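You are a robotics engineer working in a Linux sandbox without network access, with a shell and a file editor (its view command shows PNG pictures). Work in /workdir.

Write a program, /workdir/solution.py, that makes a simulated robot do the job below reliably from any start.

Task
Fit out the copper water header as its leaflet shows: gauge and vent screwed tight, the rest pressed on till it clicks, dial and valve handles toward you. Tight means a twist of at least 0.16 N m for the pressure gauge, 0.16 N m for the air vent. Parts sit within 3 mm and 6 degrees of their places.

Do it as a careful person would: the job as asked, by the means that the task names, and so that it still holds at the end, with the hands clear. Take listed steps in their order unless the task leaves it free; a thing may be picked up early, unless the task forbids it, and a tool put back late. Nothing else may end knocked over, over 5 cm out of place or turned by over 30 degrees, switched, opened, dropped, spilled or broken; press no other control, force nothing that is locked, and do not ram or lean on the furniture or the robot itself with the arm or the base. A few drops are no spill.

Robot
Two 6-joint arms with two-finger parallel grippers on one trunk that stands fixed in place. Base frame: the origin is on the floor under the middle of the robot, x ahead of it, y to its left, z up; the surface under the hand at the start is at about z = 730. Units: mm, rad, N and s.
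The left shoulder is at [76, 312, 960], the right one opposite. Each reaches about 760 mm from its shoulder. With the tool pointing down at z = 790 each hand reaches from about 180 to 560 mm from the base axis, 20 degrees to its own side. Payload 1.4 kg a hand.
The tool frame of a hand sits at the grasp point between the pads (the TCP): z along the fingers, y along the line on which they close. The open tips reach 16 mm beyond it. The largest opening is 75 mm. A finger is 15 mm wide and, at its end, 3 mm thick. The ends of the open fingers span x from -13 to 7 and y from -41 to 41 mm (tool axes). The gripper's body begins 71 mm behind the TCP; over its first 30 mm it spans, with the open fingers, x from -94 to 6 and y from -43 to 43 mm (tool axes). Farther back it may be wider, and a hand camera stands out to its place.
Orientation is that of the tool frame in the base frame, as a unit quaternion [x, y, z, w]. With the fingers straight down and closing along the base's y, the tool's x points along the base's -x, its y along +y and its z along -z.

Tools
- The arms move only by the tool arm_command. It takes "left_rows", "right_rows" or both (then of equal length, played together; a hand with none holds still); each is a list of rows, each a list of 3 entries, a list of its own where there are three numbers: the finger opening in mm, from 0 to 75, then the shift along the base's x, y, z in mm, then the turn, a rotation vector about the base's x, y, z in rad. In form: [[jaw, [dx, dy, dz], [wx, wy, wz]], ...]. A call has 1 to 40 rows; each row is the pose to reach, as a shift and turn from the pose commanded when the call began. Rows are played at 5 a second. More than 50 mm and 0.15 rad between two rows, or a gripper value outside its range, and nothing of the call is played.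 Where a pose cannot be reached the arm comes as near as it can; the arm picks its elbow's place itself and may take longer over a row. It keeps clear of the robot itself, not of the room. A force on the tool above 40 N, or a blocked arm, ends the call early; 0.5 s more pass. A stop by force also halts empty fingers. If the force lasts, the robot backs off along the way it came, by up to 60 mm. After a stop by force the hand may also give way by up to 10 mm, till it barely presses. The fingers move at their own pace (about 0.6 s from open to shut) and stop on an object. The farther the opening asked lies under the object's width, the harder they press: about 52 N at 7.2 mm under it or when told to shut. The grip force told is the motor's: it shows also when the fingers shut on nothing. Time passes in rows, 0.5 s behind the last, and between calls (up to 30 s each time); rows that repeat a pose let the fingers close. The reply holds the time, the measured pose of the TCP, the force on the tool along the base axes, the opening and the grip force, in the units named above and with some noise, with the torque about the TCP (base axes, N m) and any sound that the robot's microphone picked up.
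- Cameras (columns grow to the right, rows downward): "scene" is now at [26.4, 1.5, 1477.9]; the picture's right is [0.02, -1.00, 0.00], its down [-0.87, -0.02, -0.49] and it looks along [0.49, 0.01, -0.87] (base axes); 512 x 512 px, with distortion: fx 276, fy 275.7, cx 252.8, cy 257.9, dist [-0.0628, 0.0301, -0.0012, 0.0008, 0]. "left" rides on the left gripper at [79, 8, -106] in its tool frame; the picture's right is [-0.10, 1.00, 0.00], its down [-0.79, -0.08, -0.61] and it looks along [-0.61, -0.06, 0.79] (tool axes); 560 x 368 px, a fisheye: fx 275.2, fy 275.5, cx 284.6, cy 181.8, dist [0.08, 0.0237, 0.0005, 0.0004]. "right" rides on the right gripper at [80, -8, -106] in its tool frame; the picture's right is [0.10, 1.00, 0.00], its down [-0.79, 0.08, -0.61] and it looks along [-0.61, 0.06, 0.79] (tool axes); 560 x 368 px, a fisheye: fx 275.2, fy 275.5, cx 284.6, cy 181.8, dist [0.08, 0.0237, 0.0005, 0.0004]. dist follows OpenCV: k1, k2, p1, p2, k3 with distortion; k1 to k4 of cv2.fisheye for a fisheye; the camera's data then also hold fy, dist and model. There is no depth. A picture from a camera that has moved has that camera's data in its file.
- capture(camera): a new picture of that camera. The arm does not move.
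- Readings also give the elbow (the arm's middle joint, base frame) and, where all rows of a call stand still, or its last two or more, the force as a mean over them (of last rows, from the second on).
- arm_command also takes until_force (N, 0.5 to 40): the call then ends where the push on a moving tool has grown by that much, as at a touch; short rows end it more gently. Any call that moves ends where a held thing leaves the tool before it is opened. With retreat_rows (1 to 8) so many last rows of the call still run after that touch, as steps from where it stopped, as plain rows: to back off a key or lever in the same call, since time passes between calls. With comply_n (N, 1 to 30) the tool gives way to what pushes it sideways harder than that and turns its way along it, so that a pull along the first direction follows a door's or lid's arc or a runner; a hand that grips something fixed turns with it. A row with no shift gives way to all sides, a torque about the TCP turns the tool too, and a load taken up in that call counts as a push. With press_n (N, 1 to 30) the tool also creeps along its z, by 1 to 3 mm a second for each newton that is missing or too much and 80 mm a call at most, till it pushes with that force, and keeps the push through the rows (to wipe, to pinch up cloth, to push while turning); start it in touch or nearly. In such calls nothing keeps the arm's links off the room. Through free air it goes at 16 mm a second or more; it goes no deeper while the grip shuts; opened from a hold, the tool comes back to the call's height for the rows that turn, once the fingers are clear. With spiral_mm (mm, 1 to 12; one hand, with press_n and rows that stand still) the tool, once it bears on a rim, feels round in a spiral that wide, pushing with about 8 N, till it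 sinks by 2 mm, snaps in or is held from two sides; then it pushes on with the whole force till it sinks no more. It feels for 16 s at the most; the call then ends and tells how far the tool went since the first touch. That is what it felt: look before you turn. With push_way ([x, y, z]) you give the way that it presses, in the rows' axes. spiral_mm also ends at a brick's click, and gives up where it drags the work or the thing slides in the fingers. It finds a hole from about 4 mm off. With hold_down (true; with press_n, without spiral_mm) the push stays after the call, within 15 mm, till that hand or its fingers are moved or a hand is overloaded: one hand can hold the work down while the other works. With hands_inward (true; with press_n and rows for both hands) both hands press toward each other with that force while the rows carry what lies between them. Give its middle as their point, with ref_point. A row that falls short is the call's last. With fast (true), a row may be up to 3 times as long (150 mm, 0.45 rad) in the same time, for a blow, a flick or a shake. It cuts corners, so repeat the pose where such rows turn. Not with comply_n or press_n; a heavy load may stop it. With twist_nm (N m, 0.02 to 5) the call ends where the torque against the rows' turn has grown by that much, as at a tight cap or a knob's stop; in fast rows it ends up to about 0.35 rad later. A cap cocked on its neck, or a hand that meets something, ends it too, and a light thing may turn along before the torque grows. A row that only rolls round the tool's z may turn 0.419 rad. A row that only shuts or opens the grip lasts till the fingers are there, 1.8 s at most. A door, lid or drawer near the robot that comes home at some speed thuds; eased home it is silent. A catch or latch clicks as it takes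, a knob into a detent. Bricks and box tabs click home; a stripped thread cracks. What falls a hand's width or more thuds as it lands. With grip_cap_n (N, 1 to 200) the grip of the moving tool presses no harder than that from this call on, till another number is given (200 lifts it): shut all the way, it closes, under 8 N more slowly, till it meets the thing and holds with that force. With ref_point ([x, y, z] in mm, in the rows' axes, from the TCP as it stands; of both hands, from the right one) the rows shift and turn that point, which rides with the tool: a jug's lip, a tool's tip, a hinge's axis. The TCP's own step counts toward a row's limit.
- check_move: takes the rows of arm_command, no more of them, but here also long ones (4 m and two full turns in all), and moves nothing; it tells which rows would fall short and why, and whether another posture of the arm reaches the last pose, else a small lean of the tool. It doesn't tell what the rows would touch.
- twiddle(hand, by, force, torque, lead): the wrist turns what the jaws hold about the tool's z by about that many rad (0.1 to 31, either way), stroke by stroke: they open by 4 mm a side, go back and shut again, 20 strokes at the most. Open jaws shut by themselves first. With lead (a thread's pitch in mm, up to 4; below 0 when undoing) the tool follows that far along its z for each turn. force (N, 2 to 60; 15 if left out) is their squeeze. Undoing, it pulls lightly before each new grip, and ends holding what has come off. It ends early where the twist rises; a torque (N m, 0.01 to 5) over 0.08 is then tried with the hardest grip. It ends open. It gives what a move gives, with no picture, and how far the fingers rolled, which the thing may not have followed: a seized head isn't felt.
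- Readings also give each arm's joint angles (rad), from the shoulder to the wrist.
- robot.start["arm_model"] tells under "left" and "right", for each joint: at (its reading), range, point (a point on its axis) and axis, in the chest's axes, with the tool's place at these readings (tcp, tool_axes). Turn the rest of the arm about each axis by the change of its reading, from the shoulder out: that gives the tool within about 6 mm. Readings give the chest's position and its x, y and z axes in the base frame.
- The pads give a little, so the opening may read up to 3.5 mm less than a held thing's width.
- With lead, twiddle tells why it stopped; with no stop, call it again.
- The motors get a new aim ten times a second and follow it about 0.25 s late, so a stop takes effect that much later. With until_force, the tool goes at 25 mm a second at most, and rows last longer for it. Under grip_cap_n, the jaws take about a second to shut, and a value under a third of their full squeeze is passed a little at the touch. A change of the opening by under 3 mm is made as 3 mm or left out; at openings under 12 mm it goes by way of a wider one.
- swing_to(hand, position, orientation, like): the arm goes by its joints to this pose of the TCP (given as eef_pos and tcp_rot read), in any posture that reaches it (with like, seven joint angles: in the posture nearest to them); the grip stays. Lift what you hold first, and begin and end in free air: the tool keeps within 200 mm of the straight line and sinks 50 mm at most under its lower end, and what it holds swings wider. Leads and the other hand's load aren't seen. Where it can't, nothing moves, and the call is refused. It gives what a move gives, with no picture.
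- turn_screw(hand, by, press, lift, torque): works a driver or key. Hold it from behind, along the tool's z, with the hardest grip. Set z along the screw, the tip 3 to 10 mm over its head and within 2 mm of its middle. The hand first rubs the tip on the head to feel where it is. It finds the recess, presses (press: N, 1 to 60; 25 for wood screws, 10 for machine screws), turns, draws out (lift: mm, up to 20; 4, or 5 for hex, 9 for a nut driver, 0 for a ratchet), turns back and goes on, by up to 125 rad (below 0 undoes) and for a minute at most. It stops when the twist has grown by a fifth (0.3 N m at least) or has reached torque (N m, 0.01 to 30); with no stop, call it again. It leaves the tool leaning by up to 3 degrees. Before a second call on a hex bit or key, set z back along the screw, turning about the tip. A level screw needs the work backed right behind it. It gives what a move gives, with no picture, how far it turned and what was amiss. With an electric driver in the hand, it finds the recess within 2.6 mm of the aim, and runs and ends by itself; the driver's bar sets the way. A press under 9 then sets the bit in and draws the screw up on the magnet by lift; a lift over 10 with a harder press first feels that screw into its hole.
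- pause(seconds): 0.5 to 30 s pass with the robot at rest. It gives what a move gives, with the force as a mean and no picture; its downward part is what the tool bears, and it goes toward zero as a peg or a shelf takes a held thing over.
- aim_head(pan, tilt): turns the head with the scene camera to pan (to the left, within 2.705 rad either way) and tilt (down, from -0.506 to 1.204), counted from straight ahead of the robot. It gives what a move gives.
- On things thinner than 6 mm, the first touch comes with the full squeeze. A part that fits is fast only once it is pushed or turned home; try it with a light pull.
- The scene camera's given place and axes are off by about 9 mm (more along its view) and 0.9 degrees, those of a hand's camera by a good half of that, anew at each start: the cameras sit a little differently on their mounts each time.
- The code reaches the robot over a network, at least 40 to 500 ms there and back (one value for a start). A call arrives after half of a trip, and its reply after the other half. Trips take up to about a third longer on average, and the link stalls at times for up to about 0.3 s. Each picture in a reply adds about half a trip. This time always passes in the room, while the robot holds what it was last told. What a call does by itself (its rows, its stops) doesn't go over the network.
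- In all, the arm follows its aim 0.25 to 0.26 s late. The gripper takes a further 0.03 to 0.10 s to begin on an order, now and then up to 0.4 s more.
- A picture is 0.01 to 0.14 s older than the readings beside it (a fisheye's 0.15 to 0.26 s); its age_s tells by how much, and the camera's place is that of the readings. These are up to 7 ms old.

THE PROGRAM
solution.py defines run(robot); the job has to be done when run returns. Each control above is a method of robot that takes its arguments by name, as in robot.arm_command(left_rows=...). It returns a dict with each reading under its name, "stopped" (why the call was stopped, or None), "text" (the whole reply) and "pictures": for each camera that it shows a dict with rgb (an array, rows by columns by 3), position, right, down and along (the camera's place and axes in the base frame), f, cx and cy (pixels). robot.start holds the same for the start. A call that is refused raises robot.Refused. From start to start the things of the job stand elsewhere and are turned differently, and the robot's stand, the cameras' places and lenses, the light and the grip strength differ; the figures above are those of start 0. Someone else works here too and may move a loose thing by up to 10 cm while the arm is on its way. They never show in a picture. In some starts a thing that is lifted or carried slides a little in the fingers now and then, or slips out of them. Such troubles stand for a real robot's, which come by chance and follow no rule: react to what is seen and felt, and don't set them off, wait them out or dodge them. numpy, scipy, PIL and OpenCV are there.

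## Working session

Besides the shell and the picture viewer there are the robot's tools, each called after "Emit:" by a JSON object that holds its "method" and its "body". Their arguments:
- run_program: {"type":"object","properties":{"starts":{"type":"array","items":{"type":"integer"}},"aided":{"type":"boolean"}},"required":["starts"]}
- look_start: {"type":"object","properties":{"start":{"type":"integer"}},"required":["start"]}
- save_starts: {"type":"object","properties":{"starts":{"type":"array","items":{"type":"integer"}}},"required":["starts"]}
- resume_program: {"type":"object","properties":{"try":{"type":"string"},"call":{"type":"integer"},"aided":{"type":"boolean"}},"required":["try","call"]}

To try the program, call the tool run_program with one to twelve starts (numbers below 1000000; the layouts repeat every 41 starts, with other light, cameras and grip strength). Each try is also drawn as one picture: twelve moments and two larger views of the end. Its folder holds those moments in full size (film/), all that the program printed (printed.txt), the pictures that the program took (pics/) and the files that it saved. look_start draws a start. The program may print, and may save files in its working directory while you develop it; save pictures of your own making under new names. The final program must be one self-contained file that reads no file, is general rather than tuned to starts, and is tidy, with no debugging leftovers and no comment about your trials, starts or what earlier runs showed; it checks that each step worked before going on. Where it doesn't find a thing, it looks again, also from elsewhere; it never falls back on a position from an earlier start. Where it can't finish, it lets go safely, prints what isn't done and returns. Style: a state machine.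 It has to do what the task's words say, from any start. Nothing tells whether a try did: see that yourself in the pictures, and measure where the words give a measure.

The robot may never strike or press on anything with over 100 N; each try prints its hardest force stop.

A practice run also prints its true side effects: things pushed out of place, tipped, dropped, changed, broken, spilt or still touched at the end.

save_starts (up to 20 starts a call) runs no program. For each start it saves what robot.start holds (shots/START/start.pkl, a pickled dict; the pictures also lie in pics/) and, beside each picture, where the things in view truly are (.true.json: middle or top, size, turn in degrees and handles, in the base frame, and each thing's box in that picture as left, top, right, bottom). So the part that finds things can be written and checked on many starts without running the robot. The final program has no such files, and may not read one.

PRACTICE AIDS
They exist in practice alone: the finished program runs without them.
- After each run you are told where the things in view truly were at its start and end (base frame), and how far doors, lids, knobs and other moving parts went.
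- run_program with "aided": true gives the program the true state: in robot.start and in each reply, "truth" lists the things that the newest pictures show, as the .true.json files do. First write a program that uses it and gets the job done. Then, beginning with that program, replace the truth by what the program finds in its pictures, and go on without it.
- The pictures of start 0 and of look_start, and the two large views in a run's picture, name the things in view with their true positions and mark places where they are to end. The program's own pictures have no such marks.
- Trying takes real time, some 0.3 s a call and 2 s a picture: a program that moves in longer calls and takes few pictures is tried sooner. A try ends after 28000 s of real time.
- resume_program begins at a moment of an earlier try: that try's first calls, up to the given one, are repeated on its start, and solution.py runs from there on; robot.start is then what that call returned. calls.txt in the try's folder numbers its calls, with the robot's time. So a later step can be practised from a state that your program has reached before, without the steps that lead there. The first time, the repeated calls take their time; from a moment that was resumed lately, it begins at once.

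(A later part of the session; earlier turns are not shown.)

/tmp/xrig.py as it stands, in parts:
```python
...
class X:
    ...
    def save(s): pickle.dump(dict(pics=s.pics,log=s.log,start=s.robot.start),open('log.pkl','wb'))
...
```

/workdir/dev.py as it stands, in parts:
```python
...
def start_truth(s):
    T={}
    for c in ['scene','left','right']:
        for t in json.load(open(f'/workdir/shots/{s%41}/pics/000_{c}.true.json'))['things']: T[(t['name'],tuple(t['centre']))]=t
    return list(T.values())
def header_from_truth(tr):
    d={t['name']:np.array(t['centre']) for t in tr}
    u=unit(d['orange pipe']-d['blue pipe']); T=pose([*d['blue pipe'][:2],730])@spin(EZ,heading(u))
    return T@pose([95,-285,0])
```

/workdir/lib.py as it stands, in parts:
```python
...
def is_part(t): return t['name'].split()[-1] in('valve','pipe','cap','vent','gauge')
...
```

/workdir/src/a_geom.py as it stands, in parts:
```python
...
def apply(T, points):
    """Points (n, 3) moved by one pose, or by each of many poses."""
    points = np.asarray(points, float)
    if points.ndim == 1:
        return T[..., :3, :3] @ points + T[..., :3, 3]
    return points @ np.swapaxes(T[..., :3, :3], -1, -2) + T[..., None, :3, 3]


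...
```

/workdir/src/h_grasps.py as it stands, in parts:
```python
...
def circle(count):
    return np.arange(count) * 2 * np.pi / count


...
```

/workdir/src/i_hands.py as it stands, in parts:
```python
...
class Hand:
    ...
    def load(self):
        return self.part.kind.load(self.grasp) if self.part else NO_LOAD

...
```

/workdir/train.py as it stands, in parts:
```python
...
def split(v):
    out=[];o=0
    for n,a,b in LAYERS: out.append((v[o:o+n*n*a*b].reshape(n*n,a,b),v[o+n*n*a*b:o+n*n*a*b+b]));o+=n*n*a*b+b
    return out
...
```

```bash
cd /workdir; cat src/h_grasps.py src/i_hands.py; cat dev.py; cat lib.py
```

```text
# --------------------------------------------------------------------------
# Grasps, and the hand-overs by way of the bench that bring a part to its place.
# --------------------------------------------------------------------------

def circle(count):
    return np.arange(count) * 2 * np.pi / count


def lying(height, roll=0.0):
    """A part on its side, with its axis along x at this height."""
    return pose([0, 0, height]) @ spin(EY, np.pi / 2) @ spin(EZ, roll)


class Kind:
    """A kind of part: its shape, how it rests, and the tool's poses in its frame that hold it.

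    A hold is (frame, azimuths, width, pad): the pad's point (x, z) goes to the frame's origin, and the
    fingers close across the frame's z.  Plain holds serve for all; makeshifts only fetch a part."""

    def __init__(self, name, shape, length, rests, holds, makeshifts, round_=False):
        self.name, self.shape, self.length = name, shape, length
        self.twins = spin(EZ, circle(32 if round_ else 1))
        self.middle = np.array([0, 0, length / 2])
        self.rests = np.array([pose(-apply(T, self.middle) * [1, 1, 0]) @ T for T in rests])
        points, found = shape.surface(1.5)[0].astype(np.float32), []
        for plain, group in ((True, holds), (False, makeshifts)):
            for frame, azimuths, width, (x, z) in group:
                for G in frame @ tool_axes(*grid(azimuths, circle(48 if plain else 96))) @ pose([-x, 0, -z]):
                    contact = self._contact(apply(inv(G).astype(np.float32), points), width)
                    if contact > (10 if plain else 6):
                        found.append((G, width, plain, 4 / contact + (0 if plain else 1 + max(z - 9, 0) / 2)))
        self.grasps, self.widths, self.plain, self.flaws = map(np.array, zip(*found))
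        self.leans = angle_between(self.grasps[:, :3, 2], -EZ)

    @staticmethod
    def _contact(points, width):
        """The length along which the pads bear on the part, or 0 if anything else is in their way."""
        x, y, z = points[:, 0], np.abs(points[:, 1]), points[:, 2]
        inset = np.minimum(np.minimum(FINGER_TIP - z, FINGER_FRONT - x), x - np.interp(z, FINGER_Z, FINGER_BACK))
        bearing = points[(inset > 0) & (y > width / 2 - 1.5) & (z > -12)]
        if len(bearing) < 6 or z.min() < -54 or (y[inset > -2] > width / 2 + 0.5).any():
            return 0.0
        return np.hypot(np.ptp(bearing[:, 0]), np.ptp(bearing[:, 2]))

    def load(self, grasp):
        """Balls in the tool's frame that cover the part."""
        points = apply(inv(grasp), self.shape.surface(8)[0])
        return np.column_stack([points, np.full(len(points), 0.5)])


@lru_cache(None)
def kind_of(name):
    def at(height, axis=EZ):
        return pose([0, 0, height], frame_along(axis, EZ if axis is EX else EX))

    deep, tip, shallow, edge = (-2.0, -2.0), (1.7, 8.5), (1.7, 10.5), (1.7, 12.0)
    upright, one = np.eye(4), [0.0]
    if name == "valve":
        ends = pose([0, 0, 32]) @ spin(EX, np.pi / 2)
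        return Kind(name, valve_shape(RED), 64, [upright, lying(13, 67.5 * DEG), lying(13, -67.5 * DEG)],
                    [(at(5), circle(16), 26, tip), (at(58.5), circle(16), 26, tip), (at(55), circle(16), 26, deep)],
                    [(at(z), circle(32), 26, pad) for z in (4, 60) for pad in (shallow, edge)]
                    + [(ends, one, 64, pad) for pad in (tip, (1.7, 14.0), (1.7, 18.0))])
    if name == "cap":
        return Kind(name, cap_shape(), 30, [upright, lying(13)], [(at(z), one, 26, tip) for z in (15, 19)],
                    [(at(z), one, 26, pad) for z in (15, 24) for pad in (tip, edge)], True)
    if name == "pipe":
        return Kind(name, pipe_shape(RED), 90, [lying(7.7)],
                    [(at(z), one, 15.5, pad) for z in (60, 76) for pad in (shallow, deep)],
                    [(at(z), one, 15.5, edge) for z in (15, 45, 75)], True)
    if name == "vent":
        return Kind(name, vent_shape(), 72, [lying(16)], [(at(46), one, 31.8, pad) for pad in ((1.7, 6.0), deep)],
                    [(at(z), one, 31.8, pad) for z in (33, 54) for pad in (tip, shallow)]
                    + [(at(z), one, 20.5, pad) for z in (10, 14) for pad in (tip, shallow)], True)
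    case, faces = pose([0, 0, 51], frame_along(EX, EZ)), [np.pi / 2, -np.pi / 2]
    return Kind(name, gauge_shape(), 75, [lying(11), lying(11, np.pi)],
                [(at(51), [0, np.pi], 47.8, pad) for pad in (shallow, (0.0, 5.0))] + [(at(57), faces, 22, (0.0, 2.0))],
                [(case, circle(32), 47.8, pad) for pad in (shallow, (1.7, 15.0), (1.7, 19.0))]
                + [(at(51), faces, 22, (1.7, z)) for z in (10, 25)]
                + [(at(z), circle(16), 20.5, pad) for z in (11, 16) for pad in (tip, shallow)])


def jaw_for(width, snug=False):
    """The opening with which the fingers pass over a part."""
    return min(width + (7 if snug else 13), OPEN)


def tool_costs(arm, room, T, width, lift, snug):
    """What it costs to stand at the tool poses T and to rise from them by lift; inf where it can't be done."""
    costs = np.full(len(T), np.inf)
    lowest = apply(T, [[85, 0, -116], [-78, 0, -80]])[..., 2].min(-1)
    k = np.flatnonzero((T[:, 2, 2] < 0.2) & (np.abs(T[:, 2, 1]) < 0.6) & (lowest > BENCH_Z + 23))
    (q, ok), (high, ok_high) = arm.solve(T[k]), arm.solve(raised(T[k], lift))
    ok = np.minimum(ok, ok_high)
    good = (ok > 0.025) & (np.abs(q - high).max(-1) < 1)
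    k, q, ok = k[good], q[good], ok[good]
    for some in np.array_split(np.arange(len(k)), len(k) // 1500 + 1) if len(k) else ():
        gap = room.clearance(arm, q[some], jaw_for(width, snug))
        costs[k[some]] = np.where(gap > 0.5, 4 / (np.abs(gap) + 0.5) + 0.05 / ok[some], np.inf)
    return costs + 4 * np.abs(T[:, 2, 1]) + 2 * snug


def hold_costs(arm, room, kind, poses, grasps, lift=30, twins=None, snug=False):
    """For the part at each pose and each of the given grasps: the cost, and the tool's pose."""
    twins = kind.twins if twins is None else twins
    T = (poses[:, None] @ twins)[:, :, None] @ kind.grasps[grasps]
    costs = np.full(T.shape[:3], np.inf)
    for width in set(kind.widths[grasps]):
        k = kind.widths[grasps] == width
        found = tool_costs(arm, room, T[:, :, k].reshape(-1, 4, 4), width, lift, snug)
        costs[:, :, k] = found.reshape(costs[:, :, k].shape)
    best = costs.argmin(1)
    return costs.min(1) + kind.flaws[grasps], np.take_along_axis(T, best[:, None, :, None, None], 1)[:, 0]


def plan_move(arms, room, kind, picks, finals, rests):
    """The first of the carries that lead from one of the picks to one of the finals, or None.

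    picks and finals hold each arm's cost of each grasp, rests the poses at which the part may be put down.
    The answer is the cost, the arm, the grasp, and the rest to go to (None for the part's place)."""
    table = {side: np.full((len(rests), len(kind.grasps)), np.nan) for side in arms}

    def costs(side, rows, columns):
        rows, columns = np.flatnonzero(rows), np.flatnonzero(columns)
        unknown = np.isnan(table[side][np.ix_(rows, columns)])
        rows, columns = rows[unknown.any(1)], columns[unknown.any(0)]
        for some in np.array_split(rows, len(rows) // 24 + 1) if len(rows) else ():
            table[side][np.ix_(some, columns)] = hold_costs(arms[side], room, kind, rests[some], columns)[0]
        return np.nan_to_num(table[side], nan=np.inf, posinf=np.inf)

    plans = [((picks[s] + finals[s]).min(), s, (picks[s] + finals[s]).argmin(), None) for s in arms]
    everywhere, ahead = np.ones(len(rests), bool), finals
    for depth in (1, 2):
        if not len(rests) or min(p[0] for p in plans) < 2 + 3 * depth:
            break
        if depth == 2:
            ahead = {s: (costs(s, np.isfinite(left), kind.plain) + left[:, None]).min(0) for s in arms}
        left = 1.5 + np.min([(costs(s, everywhere, np.isfinite(ahead[s])) + ahead[s]).min(1) for s in arms], 0)
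        for s in arms:
            total = costs(s, np.isfinite(left), np.isfinite(picks[s])) + picks[s] + left[:, None]
            rest, grasp = np.unravel_index(total.argmin(), total.shape)
            plans.append((total.min(), s, grasp, rests[rest]))
    best = min(plans, key=lambda p: p[0])
    return best if np.isfinite(best[0]) else None
# --------------------------------------------------------------------------
# A hand: its moves, its grip and its camera.
# --------------------------------------------------------------------------

PARKED = np.array([-1.65, -0.1, 1.75, 1.3, np.pi / 2, 0.0])
NO_LOAD = np.empty((0, 4))


class Trouble(Exception):
    """A step didn't work out; the text tells how."""


class Hand:
    """Poses here are true ones, as far as the arm's geometry is known, unless they are called readings."""

    def __init__(self, robot, side):
        self.robot, self.side, self.arm = robot, side, Arm(side)
        self.sounds, self.part, self.grasp = [], None, None
        self.q = None
        self.read(robot.start)
        self.aim, self.jaw = self.reading, min(self.width, OPEN)
        mount = inv(self.reading) @ stated_pose(robot.start["pictures"][side])
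        self.fingers = Thing(finger_shape(self.width), inv(mount), spread_of(4.5, 0.4 * DEG))

    def read(self, reply):
        side, before = self.side, self.q
        axes = forward(side, np.delete(reply[side + "_joint angles"], 2))[:3, :3]
        self.reading = pose(reply[side + "_eef_pos"], axes)
        self.q = inverse(side, self.reading)[0]
        self.width = reply[side + "_grip_width"]
        self.force, self.moment = np.array(reply[side + "_force"]), np.array(reply[side + "_moment"])
        self.sounds += [str(reply["heard"])] if reply.get("heard") else []
        if before is not None:
            self.arm.moved(np.abs(self.q - before).max())

    @property
    def tool(self):
        return self.arm.tool(self.q)

    @property
    def mount(self):
        return inv(self.fingers.pose)

    @property
    def load(self):
        return self.part.kind.load(self.grasp) if self.part else NO_LOAD

    def play(self, readings, **options):
        """Sends the tool through these pose readings; tells whether it got to the last one without a stop."""
        while len(readings):
            moves = difference(readings[:40], self.aim, self.aim[:3, 3])
            count = max(1, int(np.cumprod(np.linalg.norm(moves[:, 3:], axis=1) < 2.6).sum()))
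            rows = [[float(self.jaw), m[:3].tolist(), m[3:].tolist()] for m in moves[:count]]
            reply = self.robot.arm_command(**{self.side + "_rows": rows}, **options)
            self.read(reply)
            if reply["stopped"] or any("out of reach" in key for key in reply):
                self.aim = self.reading
                return False
            self.aim, readings = readings[count - 1], readings[count:]
        return True

    def follow(self, poses, rest=1, **options):
        """Runs through true poses and stays at the last for some rows."""
        q, room = self.arm.solve(poses)
        if room.min() < -0.01:
            raise Trouble("a pose is out of the arm's reach")
        return self.play(forward(self.side, np.vstack([q] + [q[-1]] * rest)), **options)

    def glide(self, goal, step=20.0, rest=1, **options):
        """Goes straight to a pose, so many mm a row."""
        start = self.tool
        move = difference(goal, start, start[:3, 3])
        count = 1 + int(max(np.linalg.norm(move[:3]), 300 * np.linalg.norm(move[3:])) / step)
        moves = np.outer(np.arange(1, count + 1) / count, move)
        return self.follow(nudge(moves[:, :3], moves[:, 3:], start[:3, 3]) @ start, rest, **options)

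    def settle(self, goal, tolerance=0.5):
        """Pulls the aim past the joints' friction till the readings put the tool at the goal."""
        for _ in range(4):
            move = difference(goal, self.tool, self.tool[:3, 3])
            lead = np.linalg.norm(self.aim[:3, 3] + move[:3] - self.reading[:3, 3])
            if np.linalg.norm(move[:3]) < tolerance or lead > 7:
                break
            self.play(np.array([nudge(move[:3], move[3:], self.aim[:3, 3]) @ self.aim] * 2))

    def travel(self, room, q, jaw=None):
        """Goes to a posture by a free way, and sets the opening on it."""
        jaw = self.jaw if jaw is None else jaw
        opening = self.width if self.part else max(jaw, self.jaw)
        for margin in (18, 9, 4):
            corners = plan_path(self.arm, room, self.q, q, opening, self.load, margin)
            if corners:
                break
        else:
            raise Trouble("no free way was found for the %s arm" % self.side)
        legs = [between(self.side, a, b, 36) for a, b in zip([self.q] + corners, corners)]
        self.jaw = jaw
        if not self.play(forward(self.side, np.vstack(legs + [q] * 2))):
            raise Trouble("the %s arm was stopped on its way" % self.side)

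    def grip(self, jaw):
        self.jaw = jaw
        self.play(np.array([self.aim] * 2))

    def view(self):
        """A new picture, at the pose that the arm's readings give it."""
        picture = self.robot.capture(camera=self.side)["pictures"][self.side]
        view = View(picture, self.tool @ self.mount, self.arm.doubt(self.q), self.fingers.pose[:3, 3])
        self.fingers.shape = finger_shape(round(self.width, 1))
        view.riders = [self.fingers]
        return view

    def calibrate(self, view):
        """Finds how the camera sits on the hand from the outline of the empty fingers."""
        view.pose, view.riders = np.eye(4), []
        reaches = (24, 16, 10, 6, 3, 2, 2) if self.fingers.spread[0, 0] > 4 else (3, 2)
        self.fingers.spread = refine([view], [self.fingers], [self.fingers], reaches)[0] + spread_of(0.1, 0.03 * DEG)
        view.pose, view.riders, view.pivot = self.tool @ self.mount, [self.fingers], self.fingers.pose[:3, 3]
"""dev loader: executes the src files into this namespace"""
import glob as _g, pickle, time, sys, os, json
for _f in sorted(_g.glob(''+os.environ.get('SRC','/workdir/src')+'/*.py')): exec(compile(open(_f).read(),_f,'exec'))
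np.set_printoptions(precision=2,suppress=True,linewidth=170)
def qof(r,h): return np.delete(np.array(r[h+'_joint angles']),2)
def Tof(r,h): return pose(r[h+'_eef_pos'],Rotation.from_quat(r[h+'_tcp_rot']).as_matrix())
def load(run):
    return pickle.load(open(_g.glob(f'/workdir/runs/{run}*')[0]+'/log.pkl','rb'))
def start_truth(s):
    T={}
    for c in ['scene','left','right']:
        for t in json.load(open(f'/workdir/shots/{s%41}/pics/000_{c}.true.json'))['things']: T[(t['name'],tuple(t['centre']))]=t
    return list(T.values())
def header_from_truth(tr):
    d={t['name']:np.array(t['centre']) for t in tr}
    u=unit(d['orange pipe']-d['blue pipe']); T=pose([*d['blue pipe'][:2],730])@spin(EZ,heading(u))
    return T@pose([95,-285,0])
"""dev helpers"""
from dev import *
from PIL import Image
MOUNT0={h:pose([79.5,8*s,-106],Rotation.from_matrix(np.array([[-0.096*s,-0.787,-0.609],[0.9953,-0.076*s,-0.059*s],[0,-0.612,0.791]])).as_matrix()) for h,s in SIGN.items()}
MS=pickle.load(open('/workdir/fing.pkl','rb'))[1]
LF=pickle.load(open('/workdir/leaf.pkl','rb'))
def leaf(st,H): x0,a=LF[st%41];return H@pose([x0-6,0,0])@spin(EZ,a*DEG)@pose([97,0,0])
def hsv_shares(rgb):
    f=cv2.GaussianBlur(rgb,(0,0),0.7).astype(np.float32)/255
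    hsv=cv2.cvtColor(f,cv2.COLOR_RGB2HSV);h,s,v=hsv[...,0],hsv[...,1],hsv[...,2]
    wood=(h>20)&(h<55)&(s>.15)&(s<.65)&(v>.35)
    m=np.median(f[wood],0) if wood.sum()>3000 else np.array([.7,.6,.42])
    g=np.array([.70,.60,.42])/m; f=np.clip(f*(g/g.mean()*g.mean()**.5).astype(np.float32),0,1)
    hsv=cv2.cvtColor(f,cv2.COLOR_RGB2HSV);h,s,v=hsv[...,0],hsv[...,1],hsv[...,2]
    S=np.zeros(rgb.shape[:2]+(MATERIALS,),np.float32)
    cu=(h>12)&(h<32)&(s>.52)&(v>.15); S[...,COPPER]=S[...,ORANGE]=cu
    S[...,BRASS]=(h>=35)&(h<55)&(s>.74)&(v>.25)
    S[...,RED]=((h<=12)|(h>340))&(s>.5)&(v>.15); S[...,BLUE]=(h>195)&(h<245)&(s>.45)&(v>.2)
    dark=(v<.3)&(s<.45)|(v<.12); S[...,BLACK]=dark*.7; S[...,BORE]=(v<.3)*.7;S[...,ROBOT]=dark*.3
    S[...,WHITE]=S[...,PAPER]=S[...,DIAL]=(s<.2)&(v>.45)
    S[...,WOOD]=wood
    return cv2.GaussianBlur(S,(0,0),0.6)
class Cam(View):
    def __init__(s,p,T,spread=None,pivot=(0,0,0)): s.lens=Lens(p);s.pose=T;s.spread=spread;s.pivot=pivot;s.riders=[]
class RawView(Cam):
    def __init__(s,p,*a): super().__init__(p,*a); s.rgb=p['rgb'].astype(np.float32); s.mask=None; s.last=np.zeros(0),np.zeros(0)
    def edges(self,pixels,normals,labels,reach):
        if not len(pixels): return np.zeros(0),np.zeros(0)
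        st=np.arange(-reach-2,reach+2.01,.25); line=pixels[:,None]+normals[:,None]*st[:,None]; tang=normals[:,::-1]*[1,-1]
        c=sum(cv2.remap(self.rgb,*(line+tang[:,None]*k).astype(np.float32).transpose(2,0,1).copy(),cv2.INTER_CUBIC,borderMode=cv2.BORDER_REPLICATE) for k in(-.7,0,.7))/3
        n=len(st); d=c[:,n//2+6:n//2+11].mean(1)-c[:,n//2-10:n//2-5].mean(1)
        pr=(c*unit(d)[:,None]).sum(-1); g=(pr[:,6:]-pr[:,:-6])[:,5:-5]; s2=st[8:-8]
        b=np.clip(np.argmax(g*np.exp(-.5*(s2/(1.5*reach))**2),1),1,len(s2)-2); r=np.arange(len(b))
        a0,a1,a2=g[r,b-1],g[r,b],g[r,b+1]; den=a0-2*a1+a2
        off=s2[b]+.25*np.clip(.5*(a0-a2)/np.where(den<-1e-6,den,-1e9),-1,1)
        thick=(labels[:,1]==labels[:,2])&(labels[:,3]==labels[:,4])
        w=np.clip((a1-8)/25,0,1)*(b>1)*(b<len(s2)-2)*thick
        if self.mask is not None: q=pixels.astype(int); w=w*(self.mask[q[:,1],q[:,0]]==0)
        self.last=off,w
        return off,w
COL=dict(red=RED,blue=BLUE,white=WHITE,orange=ORANGE)
@lru_cache(None)
def shape_of(n):
    w=n.split()
    return valve_shape(COL[w[0]]) if w[1]=='valve' else pipe_shape(COL[w[0]]) if w[1]=='pipe' else dict(cap=cap_shape,vent=vent_shape,gauge=gauge_shape)[w[1]]()
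def is_part(t): return t['name'].split()[-1] in('valve','pipe','cap','vent','gauge')
def part_poses(t):
    """the poses that fit a truth entry (yaw = heading of its local x)"""
    k=t['name'].split()[-1]; c=np.array(t['centre']); sz=np.array(t['size'])
    mid=[0,-5,32] if k=='valve' else [0,0,sz[2]/2]
    Fix=spin(EZ,-np.pi/2)   # my x (handle, dial) = its -y
    out=[]
    if t['tilt']==0: Rs=[spin(EZ,t['yaw']*DEG)]
    else:
        Rs=[]; zr=t['foot_top_z'][1]-t['foot_top_z'][0]
        ro=np.arange(0,360,1.)*DEG; R=spin(EY,t['tilt']*DEG)@spin(EZ,ro)
        ext=np.abs(R[:,2,:3])@sz; e=np.abs(ext-zr)
        for i in range(360):
            if e[i]<1.6 and e[i]<=e[i-1] and e[i]<e[(i+1)%360]: Rs.append(spin(EZ,t['yaw']*DEG-heading(R[i,:3,0]))@R[i])
    return [pose(c)@R@pose(-np.array(mid))@Fix for R in Rs]
def montage(ims,cols,name='a',rot=True):
    ims=[i[::-1,::-1] if rot and i.shape[0]!=i.shape[1] else i for i in ims]
    w=max(i.shape[1] for i in ims);h=max(i.shape[0] for i in ims);M=np.zeros((h*((len(ims)+cols-1)//cols),w*cols,3),np.uint8)
    for k,i in enumerate(ims): M[k//cols*h:k//cols*h+i.shape[0],k%cols*w:k%cols*w+i.shape[1]]=i
    Image.fromarray(M).save(f'/workdir/v/{name}.png')
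def overlay(rgb,view,scene,s=2,things=None,col=(0,255,0)):
    im=cv2.resize(rgb,None,fx=s,fy=s,interpolation=cv2.INTER_CUBIC)
    px=view.contour(scene,things or scene)[2]
    q=np.rint((px+.5)*s-.5).astype(int); im[q[:,1],q[:,0]]=col; im[q[:,1],q[:,0]+1]=col
    return im
PAL=np.array([[90,90,90],[190,160,110],[200,220,200],[120,0,160],[200,90,30],[230,200,0],[10,10,10],[255,0,0],[0,60,255],[255,255,255],[255,150,90],[0,255,255],[0,130,0]],np.float32)
def paint(S): return np.clip(S[...,:13].astype(np.float32)@PAL/255,0,255).astype(np.uint8)
```

```bash
cd /workdir; cat lab.py; cat feas.py; cat mklab.py; tail -2 train1.txt
```

```text
"""fit cameras and parts of a collect run -> fit.pkl"""
from lib import *
def main(run):
    st=int(run.split('start')[1]);L=load(run);tr0=start_truth(st);H=header_from_truth(tr0);tr=[t for t in tr0 if is_part(t)]
    hdr=Thing(HEADER,H,np.zeros((6,6)));tim=Thing(TIMBER,H)
    parts=[Thing(shape_of(t['name']),part_poses(t)[0] if len(part_poses(t)) else pose(t['centre']),np.zeros((6,6))) for t in tr]
    base=[hdr]+[p for p,t in zip(parts,tr) if t['tilt']==0]
    pics=L['pics'];V=[];t0=time.time()
    def coarse(v,scene,sp,rounds=7):
        C=v.pose
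        def sc(P,k): Mi=C@inv(P);return sum(v.match(t.shape,Mi@t.pose,7,[6,4,4,2,2,2,2][k]) for t in scene)
        v.pose,val=search(sc,C,v.centre,sp,120,rounds,8);v._votes={};return val
    for p in pics:
        h=p['cam'];S=hsv_shares(p['rgb']).astype(np.float16)
        if h=='scene': v=RawView(p,S,stated_pose(p),spread_of(6,.7*DEG))
        else:
            M=MS[h,st];v=RawView(p,S,forward(h,qof(p['state'],h))@M,None,inv(M)[:3,3]);v.q=inverse(h,Tof(p['state'],h))[0]
            v.pose=Tof(p['state'],h)@M
            v.riders=[Thing(finger_shape(p['state'][h+'_grip_width']),inv(M))]
            m=(v.render([])[3]>=0).astype(np.uint8);m[275:,100:460]=1;v.mask=cv2.dilate(m,np.ones((7,7)))
        v.shares=S.astype(np.float32);v.val=coarse(v,base,v.spread if h=='scene' else spread_of(4,2.5*DEG));v.shares=None;v.h=h;v.p=p;V.append(v)
    def armfit(scale):
        for h in SIGN:
            vs=[v for v in V if v.h==h];a=Arm(h);P0=np.linalg.inv(a.spread[:12,:12]);P0[:3,:3]=np.eye(3)/9
            for it in range(8):
                A=P0.copy();b=-P0@a.error[:12]
                for v in vs:
                    T=a.tool(v.q);J=a.slope(v.q)[:,:12]/scale[:,None];r=difference(v.pose@inv(MS[h,st]),T,T[:3,3])/scale
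                    w=1/(1+(r@r)/(6 if it>2 else 60))**2*np.clip(v.val/1500,.02,1);A+=w*J.T@J;b+=w*J.T@r;v.res=np.linalg.norm(r)
                a.error[:12]+=np.linalg.solve(A,b)
            for v in vs: v.model=a.tool(v.q)@MS[h,st]
    armfit(np.r_[[3]*3,[1.2*DEG]*3])
    HV=[v for v in V if v.h!='scene']
    for rep in range(2):
        for v in HV:
            v.pose=v.model;v.spread=spread_of(2,.8*DEG)
            refine([v],base+[tim],[v],(5,4,3,2) if rep==0 else (3,2,2))
        armfit(np.r_[[1.2]*3,[.4*DEG]*3])
    for v in HV:
        if v.res>5: v.pose=v.model
    # lying parts
    cand={}
    for p,t in zip(parts,tr):
        if t['tilt']==0: continue
        k=t['name'].split()[-1];c=np.array(t['centre']);mid=np.array([5,0,32] if k=='valve' else [0,0,t['size'][2]/2])
        a,r,s=grid(circle(90),circle(8) if k=='vent' else circle(36),[1,-1] if t['tilt']!=90 else [1])
        cand[p]=[pose(c)@spin(EZ,a)@spin(EY,np.pi/2+s*(t['tilt']-90)*DEG)@spin(EZ,r)@pose(-mid),0,t]
        T=cand[p][0];low=apply(T,p.shape.surface(5)[0])[...,2].min(1);cand[p][0]=T[(low>727.5)&((low<733)|(t['tilt']!=90))]
    for v in HV:
        v.shares=hsv_shares(v.p['rgb']);v.shares[v.mask>0]=np.eye(13)[ROBOT]
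        for p,c in cand.items():
            if v.lens.inside(v.pixels(np.array(c[2]['centre'],float)),10) and np.linalg.norm(c[2]['centre']-v.eye)<420: c[1]=c[1]+v.match(p.shape,c[0],4,1)
        v.shares=None;v._votes={}
    for p,c in cand.items(): p.pose=c[0][np.argmax(c[1])]
    lf=Thing(LEAFLET,leaf(st,H));scene=[hdr]+parts+[tim,lf];exp=[p.pose for p in parts]
    for p,t in zip(parts,tr): p.spread=spread_of([.5,.5,.2],[.01,.01,.02]) if t['tilt']==0 else spread_of(.7,6*DEG)
    for rep,reach in enumerate((4,3,2,2)):
        for p,e in zip(parts,exp): refine([v for v in HV if v.lens.inside(v.pixels(p.centre))],scene,[p],(reach,reach),[e]) if any(v.lens.inside(v.pixels(p.centre)) for v in HV) else 0
        for v in V:
            if v.h!='scene': v.spread=spread_of(1.5,.5*DEG)
            refine([v],scene,[v],(reach,2),[v.pose if v.h=='scene' else v.model]);o,w=v.last;v.err=np.median(np.abs(o[w>.3])) if (w>.3).sum()>20 else 9;v.n=(w>.3).sum()
        armfit(np.r_[[1.2]*3,[.4*DEG]*3])
    print(run,'%.0fs'%(time.time()-t0),'err',np.array([v.err for v in V]),'res',np.array([v.res for v in HV]).round(0),flush=True)
    pickle.dump(dict(cams=[v.pose for v in V],err=[v.err for v in V],names=[t['name'] for t in tr],poses=[p.pose for p in parts],H=H,st=st),open(f'runs/{run}/fit.pkl','wb'))
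    montage([overlay(v.p['rgb'],v,scene,1) for v in HV[::3]][:9],3,'l'+run)
for r in sys.argv[1:]: main(r)
from boot import *
PL=dict(gauge=190,red=125,blue=75,white=-25,orange=-75,vent=-190)
def spots(H,room,n=5):
    x,y=grid(np.arange(-200,-70,20),np.arange(-240,241,20));P=apply(H,np.stack([x,y,0*x+15],1))
    free=room.gaps(P,45.);d=np.stack([np.abs(np.linalg.norm((P-shoulder(s))[:,:2],axis=1)-400) for s in SIGN],1)
    c=np.where(free>0,d.min(1)+.4*d.max(1)-4*free,np.inf);out=[]
    while len(out)<n and np.isfinite(c.min()):
        p=P[c.argmin()];out.append(p-15*EZ);c[np.linalg.norm(P-p,axis=1)<75]=np.inf
    return np.array(out)
def true_pose(t,flip):
    k=t['name'].split()[-1];P=part_poses(t)
    if t['tilt']==0: return P[0]
    c=np.array(t['centre']);kd=kind_of(k)
    if k=='valve':
        T=min(P,key=lambda T:abs(T[2,0]+.38));return T@pose([0,0,64])@spin(EX,np.pi) if flip else T
    T=P[-1]
    if t['tilt']==90:
        T=pose([*c[:2],730])@spin(EZ,heading(T[:3,2])+np.pi*flip)@kd.rests[0]
    return T
arms={s:Arm(s) for s in SIGN}
if __name__=='__main__':
 for st in eval(sys.argv[1]):
  tr=start_truth(st);H=header_from_truth(tr);fixed=[(HEADER,H),(TIMBER,H),(OTHER_KIT,H),(LEAFLET,H@pose([265,0,0]))]
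  parts=[[t['name'],kind_of(t['name'].split()[-1]),true_pose(t,int(sys.argv[2]))] for t in tr if is_part(t)]
  order=['air vent','pressure gauge','stop cap','stop cap']+[c+' valve' for c in('orange','white','blue','red')]+[c+' pipe' for c in('orange','white','blue','red')];done=[];caps=[25,-125];out=[];t0=time.time()
  for n in order:
    p=[p for p in parts if p[0]==n and not any(p is d for d in done)][0];k=p[1];done.append(p)
    y=caps.pop() if k.name=='cap' else PL[n.split()[0 if k.name in('valve','pipe') else 1]]
    goal=H@pose([0,y,dict(cap=60,valve=60,pipe=103,vent=62,gauge=62)[k.name]])@spin(EZ,np.pi)
    room=Room(fixed+[(a[1].shape,a[2]) for a in parts if a is not p]);allg=np.arange(len(k.grasps))
    fin={s:hold_costs(arms[s],room,k,goal[None],allg,45,spin(EZ,circle(16)) if k.name=='gauge' else None)[0][0]+np.where(np.abs(k.leans)<(85 if k.name=='pipe' else 55)*DEG,np.abs(k.leans)**2,np.inf) for s in arms}
    S=spots(H,room);rests=np.array([pose(s)@spin(EZ,a)@r for s in S for r in k.rests for a in (circle(16)[:1] if len(k.twins)>1 and r[2,2]>.9 else circle(16))])
    msg=n[0]+n.split()[-1][0]+':'
    for it in range(4):
        picks={s:hold_costs(arms[s],room,k,p[2][None],allg,45 if k.name=='pipe' else 30)[0][0] for s in arms}
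        pl=plan_move(arms,room,k,picks,fin,rests)
        if pl is None: msg+='FAIL(%d,%d,%d)'%(sum(np.isfinite(a).sum() for a in picks.values()),sum(np.isfinite(a).sum() for a in fin.values()),len(S));break
        msg+=pl[1][0]+'%d'%(k.leans[pl[2]]/DEG)+('' if pl[3] is None else 'U' if pl[3][2,2]>.9 else '_')+('!' if it==0 and pl[0]>8 else '')
        if pl[3] is None: break
        p[2]=pl[3]
    out.append(msg);p[2]=goal
  print(st,' '.join(out),'%.0fs'%(time.time()-t0),flush=True)
"""label maps (c1,c2,frac) for the pictures of fitted runs -> data/NAME.npy (H,W,6 uint8)"""
from lib import *
import glob
SETS=[[i] for i in range(13)]+[[OTHER,WOOD],[OTHER,PAPER],list(range(13)),[OTHER,WOOD,PAPER],[OTHER,ROBOT],[OTHER,WOOD,PAPER,ROBOT],[OTHER,WOOD,PAPER,BRASS,RED,BLUE,WHITE,BLACK,BORE]]
OW,OP,ANY,BG,ODARK,NONKIT,NEIGH=range(13,20)
KIT=Shape([box((-124,-16),(388,422),(0,18),NEIGH),box((46,104),(382,413),(0,34),NEIGH),box((-170,150),(455,830),(0,66),NEIGH),Block([[x,y,z] for x,z in((190,0),(338,270),(400,0)) for y in(365,800)],OP)])
BENCH=Shape([box((-218,190),(-346,864),(-1,0),WOOD),box((-228,520),(-356,880),(-40,-1),OW)])
FOOT=Shape([Block([[x,y,z] for x,z in((-3,0),(145,269),(150,269),(200,0)) for y in(-213,213)],BG)])
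PL=Shape([box((-110,160),(-445,445),(780,868),ODARK)])
def labels(rgb,v,scene,H,lf,arms=(),hand=False):
    base=list(scene)+[Thing(BENCH,H),Thing(KIT,H),Thing(PL,np.eye(4))]
    inner=Thing(Shape([Block([[x+d,y,z] for x,z in((1,5),(142,261)) for y in(-207,207) for d in(0,1)],PAPER)]),lf@pose([-4,0,0]))
    sc=base+[inner,Thing(FOOT,lf)]
    px,depth,m,idx=v.render(sc);m=m.astype(np.int16);hs=hsv_shares(rgb);hsv=cv2.cvtColor(cv2.GaussianBlur(rgb,(0,0),1),cv2.COLOR_RGB2HSV)
    bg=np.where(cv2.dilate(hs[...,WOOD],np.ones((5,5)))>.3,OW,OTHER);bg=np.where(hsv[...,2]<70,ODARK,bg)
    def fill(m,bg,wood): m=np.where(m<0,bg,m);return np.where((m==OP)&wood,BG,m)
    wood=hs[...,WOOD]>.2
    e=(cv2.dilate(m,np.ones((3,3)))!=cv2.erode(m,np.ones((3,3))))&(cv2.dilate(((m>=ROBOT)&(m<13)).astype(np.uint8),np.ones((3,3)))>0)
    out=np.zeros(m.shape+(3,),np.uint8);out[...,0]=out[...,1]=fill(m,bg,wood);out[...,2]=255
    k=np.arange(13);sub=np.stack([(k+.5)/13-.5,((k*5)%13+.5)/13-.5],1);P=px[e]
    ms=v.cast(sc,v.rays((P[:,None]+sub).reshape(-1,2)))[1].reshape(len(P),13);ms=fill(ms,bg[e][:,None],wood[e][:,None])
    cnt=(ms[...,None]==np.arange(20)).sum(1);o=np.argsort(-cnt,1)[:,:2];c=np.take_along_axis(cnt,o,1)
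    out[e]=np.column_stack([o,255*c[:,0]/c.sum(1)])
    def put(mask,c): out[mask]=(c,c,255)
    for side,q in arms:
        F=links(side,q);B=[(F[-1],hand_balls(75))]*(not(hand==side))+[(F[i],b) for i,b in LINK_BALLS.items()]+[(F[0],np.array([[0,0,z,62.] for z in(-80,-30,20)])),(F[1],np.array([[0,0,65,50.]]))]
        R=v.rays(px[::2,::2]);hit=np.zeros(R.shape[:2],bool)
        for T,b in B:
            for c,r in zip(apply(T,b[:,:3])-v.eye,b[:,3]+14):
                if c@c>r*r+900: hit|=(R@c>np.sqrt(c@c-r*r))&(depth[::2,::2]>np.linalg.norm(c)-r)
        hit=np.repeat(np.repeat(hit,2,0),2,1)&(m!=ROBOT);kit=(m>ROBOT)&(m<13);put(hit&kit,ANY);put(hit&~kit,NONKIT)
    if hand:
        band=np.zeros(m.shape,bool);band[262:,55:510]=1;fing=(m==ROBOT);dark=(hsv[...,2]<75)&((hsv[...,1]<110)|(hsv[...,2]<30))
        d=(dark&band|fing).astype(np.uint8);d[325:,200:370]=1;n,lab=cv2.connectedComponents(cv2.morphologyEx(d,cv2.MORPH_CLOSE,np.ones((5,5))));body=(lab==lab[350,280])&band
        near=(cv2.dilate(body.astype(np.uint8),np.ones((15,15)))>0)&band&~fing;put(near,ANY)
        core=np.zeros(m.shape,bool);core[262:,150:420]=1;put((cv2.erode(body.astype(np.uint8),np.ones((3,3)))>0)&core&~fing,ROBOT)
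    return out
PAL2=np.vstack([PAL,[[140,125,100],[140,150,140],[255,0,255],[120,170,120],[60,0,80],[0,80,80],[0,160,160]]]).astype(np.uint8)
def show(d): return np.hstack([d[...,:3],PAL2[d[...,3]]])
if __name__=='__main__':
  os.makedirs('data',exist_ok=True)
  for run in sys.argv[1:]:
    F=pickle.load(open(f'runs/{run}/fit.pkl','rb'));L=load(run);H=F['H'];scene=[Thing(HEADER,H),Thing(TIMBER,H)]+[Thing(shape_of(n),T) for n,T in zip(F['names'],F['poses'])];ims=[]
    for i,(p,C,err) in enumerate(zip(L['pics'],F['cams'],F['err'])):
        if err>.55: continue
        v=Cam(p,C);h=p['cam']
        if h!='scene': v.riders=[Thing(finger_shape(p['state'][h+'_grip_width']),inv(MS[h,F['st']]))]
        d=np.dstack([p['rgb'],labels(p['rgb'],v,scene,H,F['leaf'],[(s,qof(p['state'],s)) for s in SIGN],h!='scene' and h)]);np.save(f'data/{run}_{i}.npy',d)
        if i%8==1: ims.append(show(d)[100:468] if h=='scene' else show(d)[::-1,::-1])
    montage(ims[:4],1,'l',False)
8757 0.55 0.4611
9569 0.60 0.4385
```

```bash
cd /workdir; export OMP_NUM_THREADS=1 OPENBLAS_NUM_THREADS=1; cat > /tmp/d.py <<'E'
from lib import *
P=[]
for s in range(41):
    tr=start_truth(s)
    try: H=header_from_truth(tr)
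    except Exception as e: print(s,'no header'); continue
    for t in tr:
        if is_part(t) and 'pipe' not in t['name']:
            P.append([s,*apply(inv(H),np.array(t['centre'])),t['tilt'],*t['centre'][:2]])
P=np.array(P);print(len(P))
print(np.percentile(P[:,1:],[0,2,10,50,90,98,100],axis=0))
im=np.full((900,1000,3),255,np.uint8)
for p in P: cv2.circle(im,(int(500-p[2]),int(450-p[1])),4,(0,0,255) if p[3]<20 else (255,0,0),-1)
for x0,x1,y0,y1 in[(-30,30,-225,225),(-125,84,265,305),(-125,84,-305,-265),(-222,480,-350,868)]: cv2.rectangle(im,(500-y0,450-x0),(500-y1,450-x1),(0,0,0))
Image.fromarray(im).save('v/a.png')
for s in (0,1,2,3,21):
    st=pickle.load(open(f'shots/{s}/start.pkl','rb')); print(s,st['left_eef_pos'],st['right_eef_pos'],st['head pan, tilt'])
print(st.keys())
E
PYTHONPATH=. python /tmp/d.py
```

```text
Traceback (most recent call last):
  File "/tmp/d.py", line 1, in <module>
    from lib import *
  File "/workdir/lib.py", line 2, in <module>
    from dev import *
  File "/workdir/dev.py", line 3, in <module>
    for _f in sorted(_g.glob(''+os.environ.get('SRC','/workdir/src')+'/*.py')): exec(compile(open(_f).read(),_f,'exec'))
                                                                                ~~~~^^^^^^^^^^^^^^^^^^^^^^^^^^^^^^^^^^^^
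  File "/workdir/src/a_geom.py", line 5, in <module>
    import cv2
ModuleNotFoundError: No module named 'cv2'
```

```bash
cd /workdir; echo $PYTHONPATH; export OMP_NUM_THREADS=1 OPENBLAS_NUM_THREADS=1; mkdir -p t; cp /tmp/d.py t/d.py; cat > py <<'E'
#!/bin/bash
export OMP_NUM_THREADS=1 OPENBLAS_NUM_THREADS=1 PYTHONPATH=/workdir:$PYTHONPATH
exec python "$@"
E
chmod +x py; ./py t/d.py
```

```text
328
[[-223.   -334.     11.      0.    182.   -545.  ]
 [-189.46 -318.14   11.      0.    230.16 -439.22]
 [-172.   -234.6    11.      0.    285.7  -312.6 ]
 [ -67.    -29.     11.     90.    417.5   -85.  ]
 [ 119.    200.     16.     90.    600.6   143.  ]
 [ 146.92  337.     21.46   90.    648.46  280.  ]
 [ 210.    360.     49.    111.    700.    389.  ]]
0 [243.1, 482.5, 980.1] [318.9, -98.3, 981.5] [0.021, 1.054]
1 [277.1, 443.8, 981.1] [331.1, -214.7, 981.2] [-0.084, 1.038]
2 [272.4, -17.0, 981.4] [323.3, -311.7, 981.3] [-0.26, 1.169]
3 [269.0, 51.8, 981.0] [230.3, -492.3, 1005.0] [-0.021, 1.084]
21 [272.5, -4.7, 981.5] [275.3, -343.8, 981.1] [-0.862, 0.963]
dict_keys(['stopped', 'text', 'time_s', 'left_eef_pos', 'left_tcp_rot', 'left_force', 'left_moment', 'left_grip_width', 'left_grasp_force', 'left_joint angles', 'left_elbow', 'right_eef_pos', 'right_tcp_rot', 'right_force', 'right_moment', 'right_grip_width', 'right_grasp_force', 'right_joint angles', 'right_elbow', 'chest position', 'chest axes', 'head pan, tilt', 'pictures', 'arm_model'])
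```

```bash
cd /workdir; cat > t/d.py <<'E'
from lib import *
for s in range(41):
    tr=start_truth(s);H=header_from_truth(tr)
    for t in tr:
        if is_part(t) and 'pipe' not in t['name']:
            k=t['name'].split()[-1]
            if (t['tilt']!=90 and k!='cap') or (k=='cap' and (t['tilt']!=0 or t['centre'][2]!=745)): print(s,t['name'],apply(inv(H),np.array(t['centre'])).round(),t['tilt'],t['foot_top_z'],t['size'])
print(t)
E
./py t/d.py; tail -1 train1.txt
```

```text
0 pressure gauge [-59.  39.  16.] 83 [724.0, 768.0] [48.0, 22.0, 75.0]
1 pressure gauge [ 70. -62.  19.] 69 [713.0, 785.0] [48.0, 22.0, 75.0]
2 pressure gauge [ -48. -164.   19.] 94 [728.0, 770.0] [48.0, 22.0, 75.0]
6 pressure gauge [ 54. -61.  17.] 85 [725.0, 768.0] [48.0, 22.0, 75.0]
10 air vent [ -32. -236.   27.] 74 [731.0, 782.0] [32.0, 32.0, 72.0]
14 pressure gauge [-184.  -57.   19.] 69 [713.0, 785.0] [48.0, 22.0, 75.0]
15 pressure gauge [-50.  -2.  18.] 82 [723.0, 772.0] [48.0, 22.0, 75.0]
20 pressure gauge [  52. -218.   16.] 76 [719.0, 773.0] [48.0, 22.0, 75.0]
21 pressure gauge [ 28. -74.  49.] 0 [742.0, 817.0] [48.0, 22.0, 75.0]
23 white valve [  44. -188.   32.] 0 [730.0, 794.0] [26.0, 36.0, 64.0]
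25 pressure gauge [  41. -228.   21.] 108 [728.0, 775.0] [48.0, 22.0, 75.0]
26 pressure gauge [  33. -227.   23.] 111 [728.0, 778.0] [48.0, 22.0, 75.0]
29 pressure gauge [-49.  25.  18.] 84 [724.0, 771.0] [48.0, 22.0, 75.0]
31 red valve [ -5. 237.  32.] 0 [730.0, 794.0] [26.0, 36.0, 64.0]
31 pressure gauge [ -28. -230.   22.] 103 [726.0, 777.0] [48.0, 22.0, 75.0]
32 orange valve [ -47. -108.   32.] 0 [730.0, 794.0] [26.0, 36.0, 64.0]
38 pressure gauge [ -52. -208.   16.] 77 [720.0, 773.0] [48.0, 22.0, 75.0]
40 pressure gauge [ -48. -190.   19.] 92 [729.0, 769.0] [48.0, 22.0, 75.0]
{'name': 'turntable base', 'centre': [485.0, 558.0, 758.0], 'size': [225.0, 60.0, 55.0], 'yaw': -90.0, 'tilt': 0, 'foot_top_z': [730.0, 785.0], 'box': [540, 174, 614, 209]}
9569 0.60 0.4385
```

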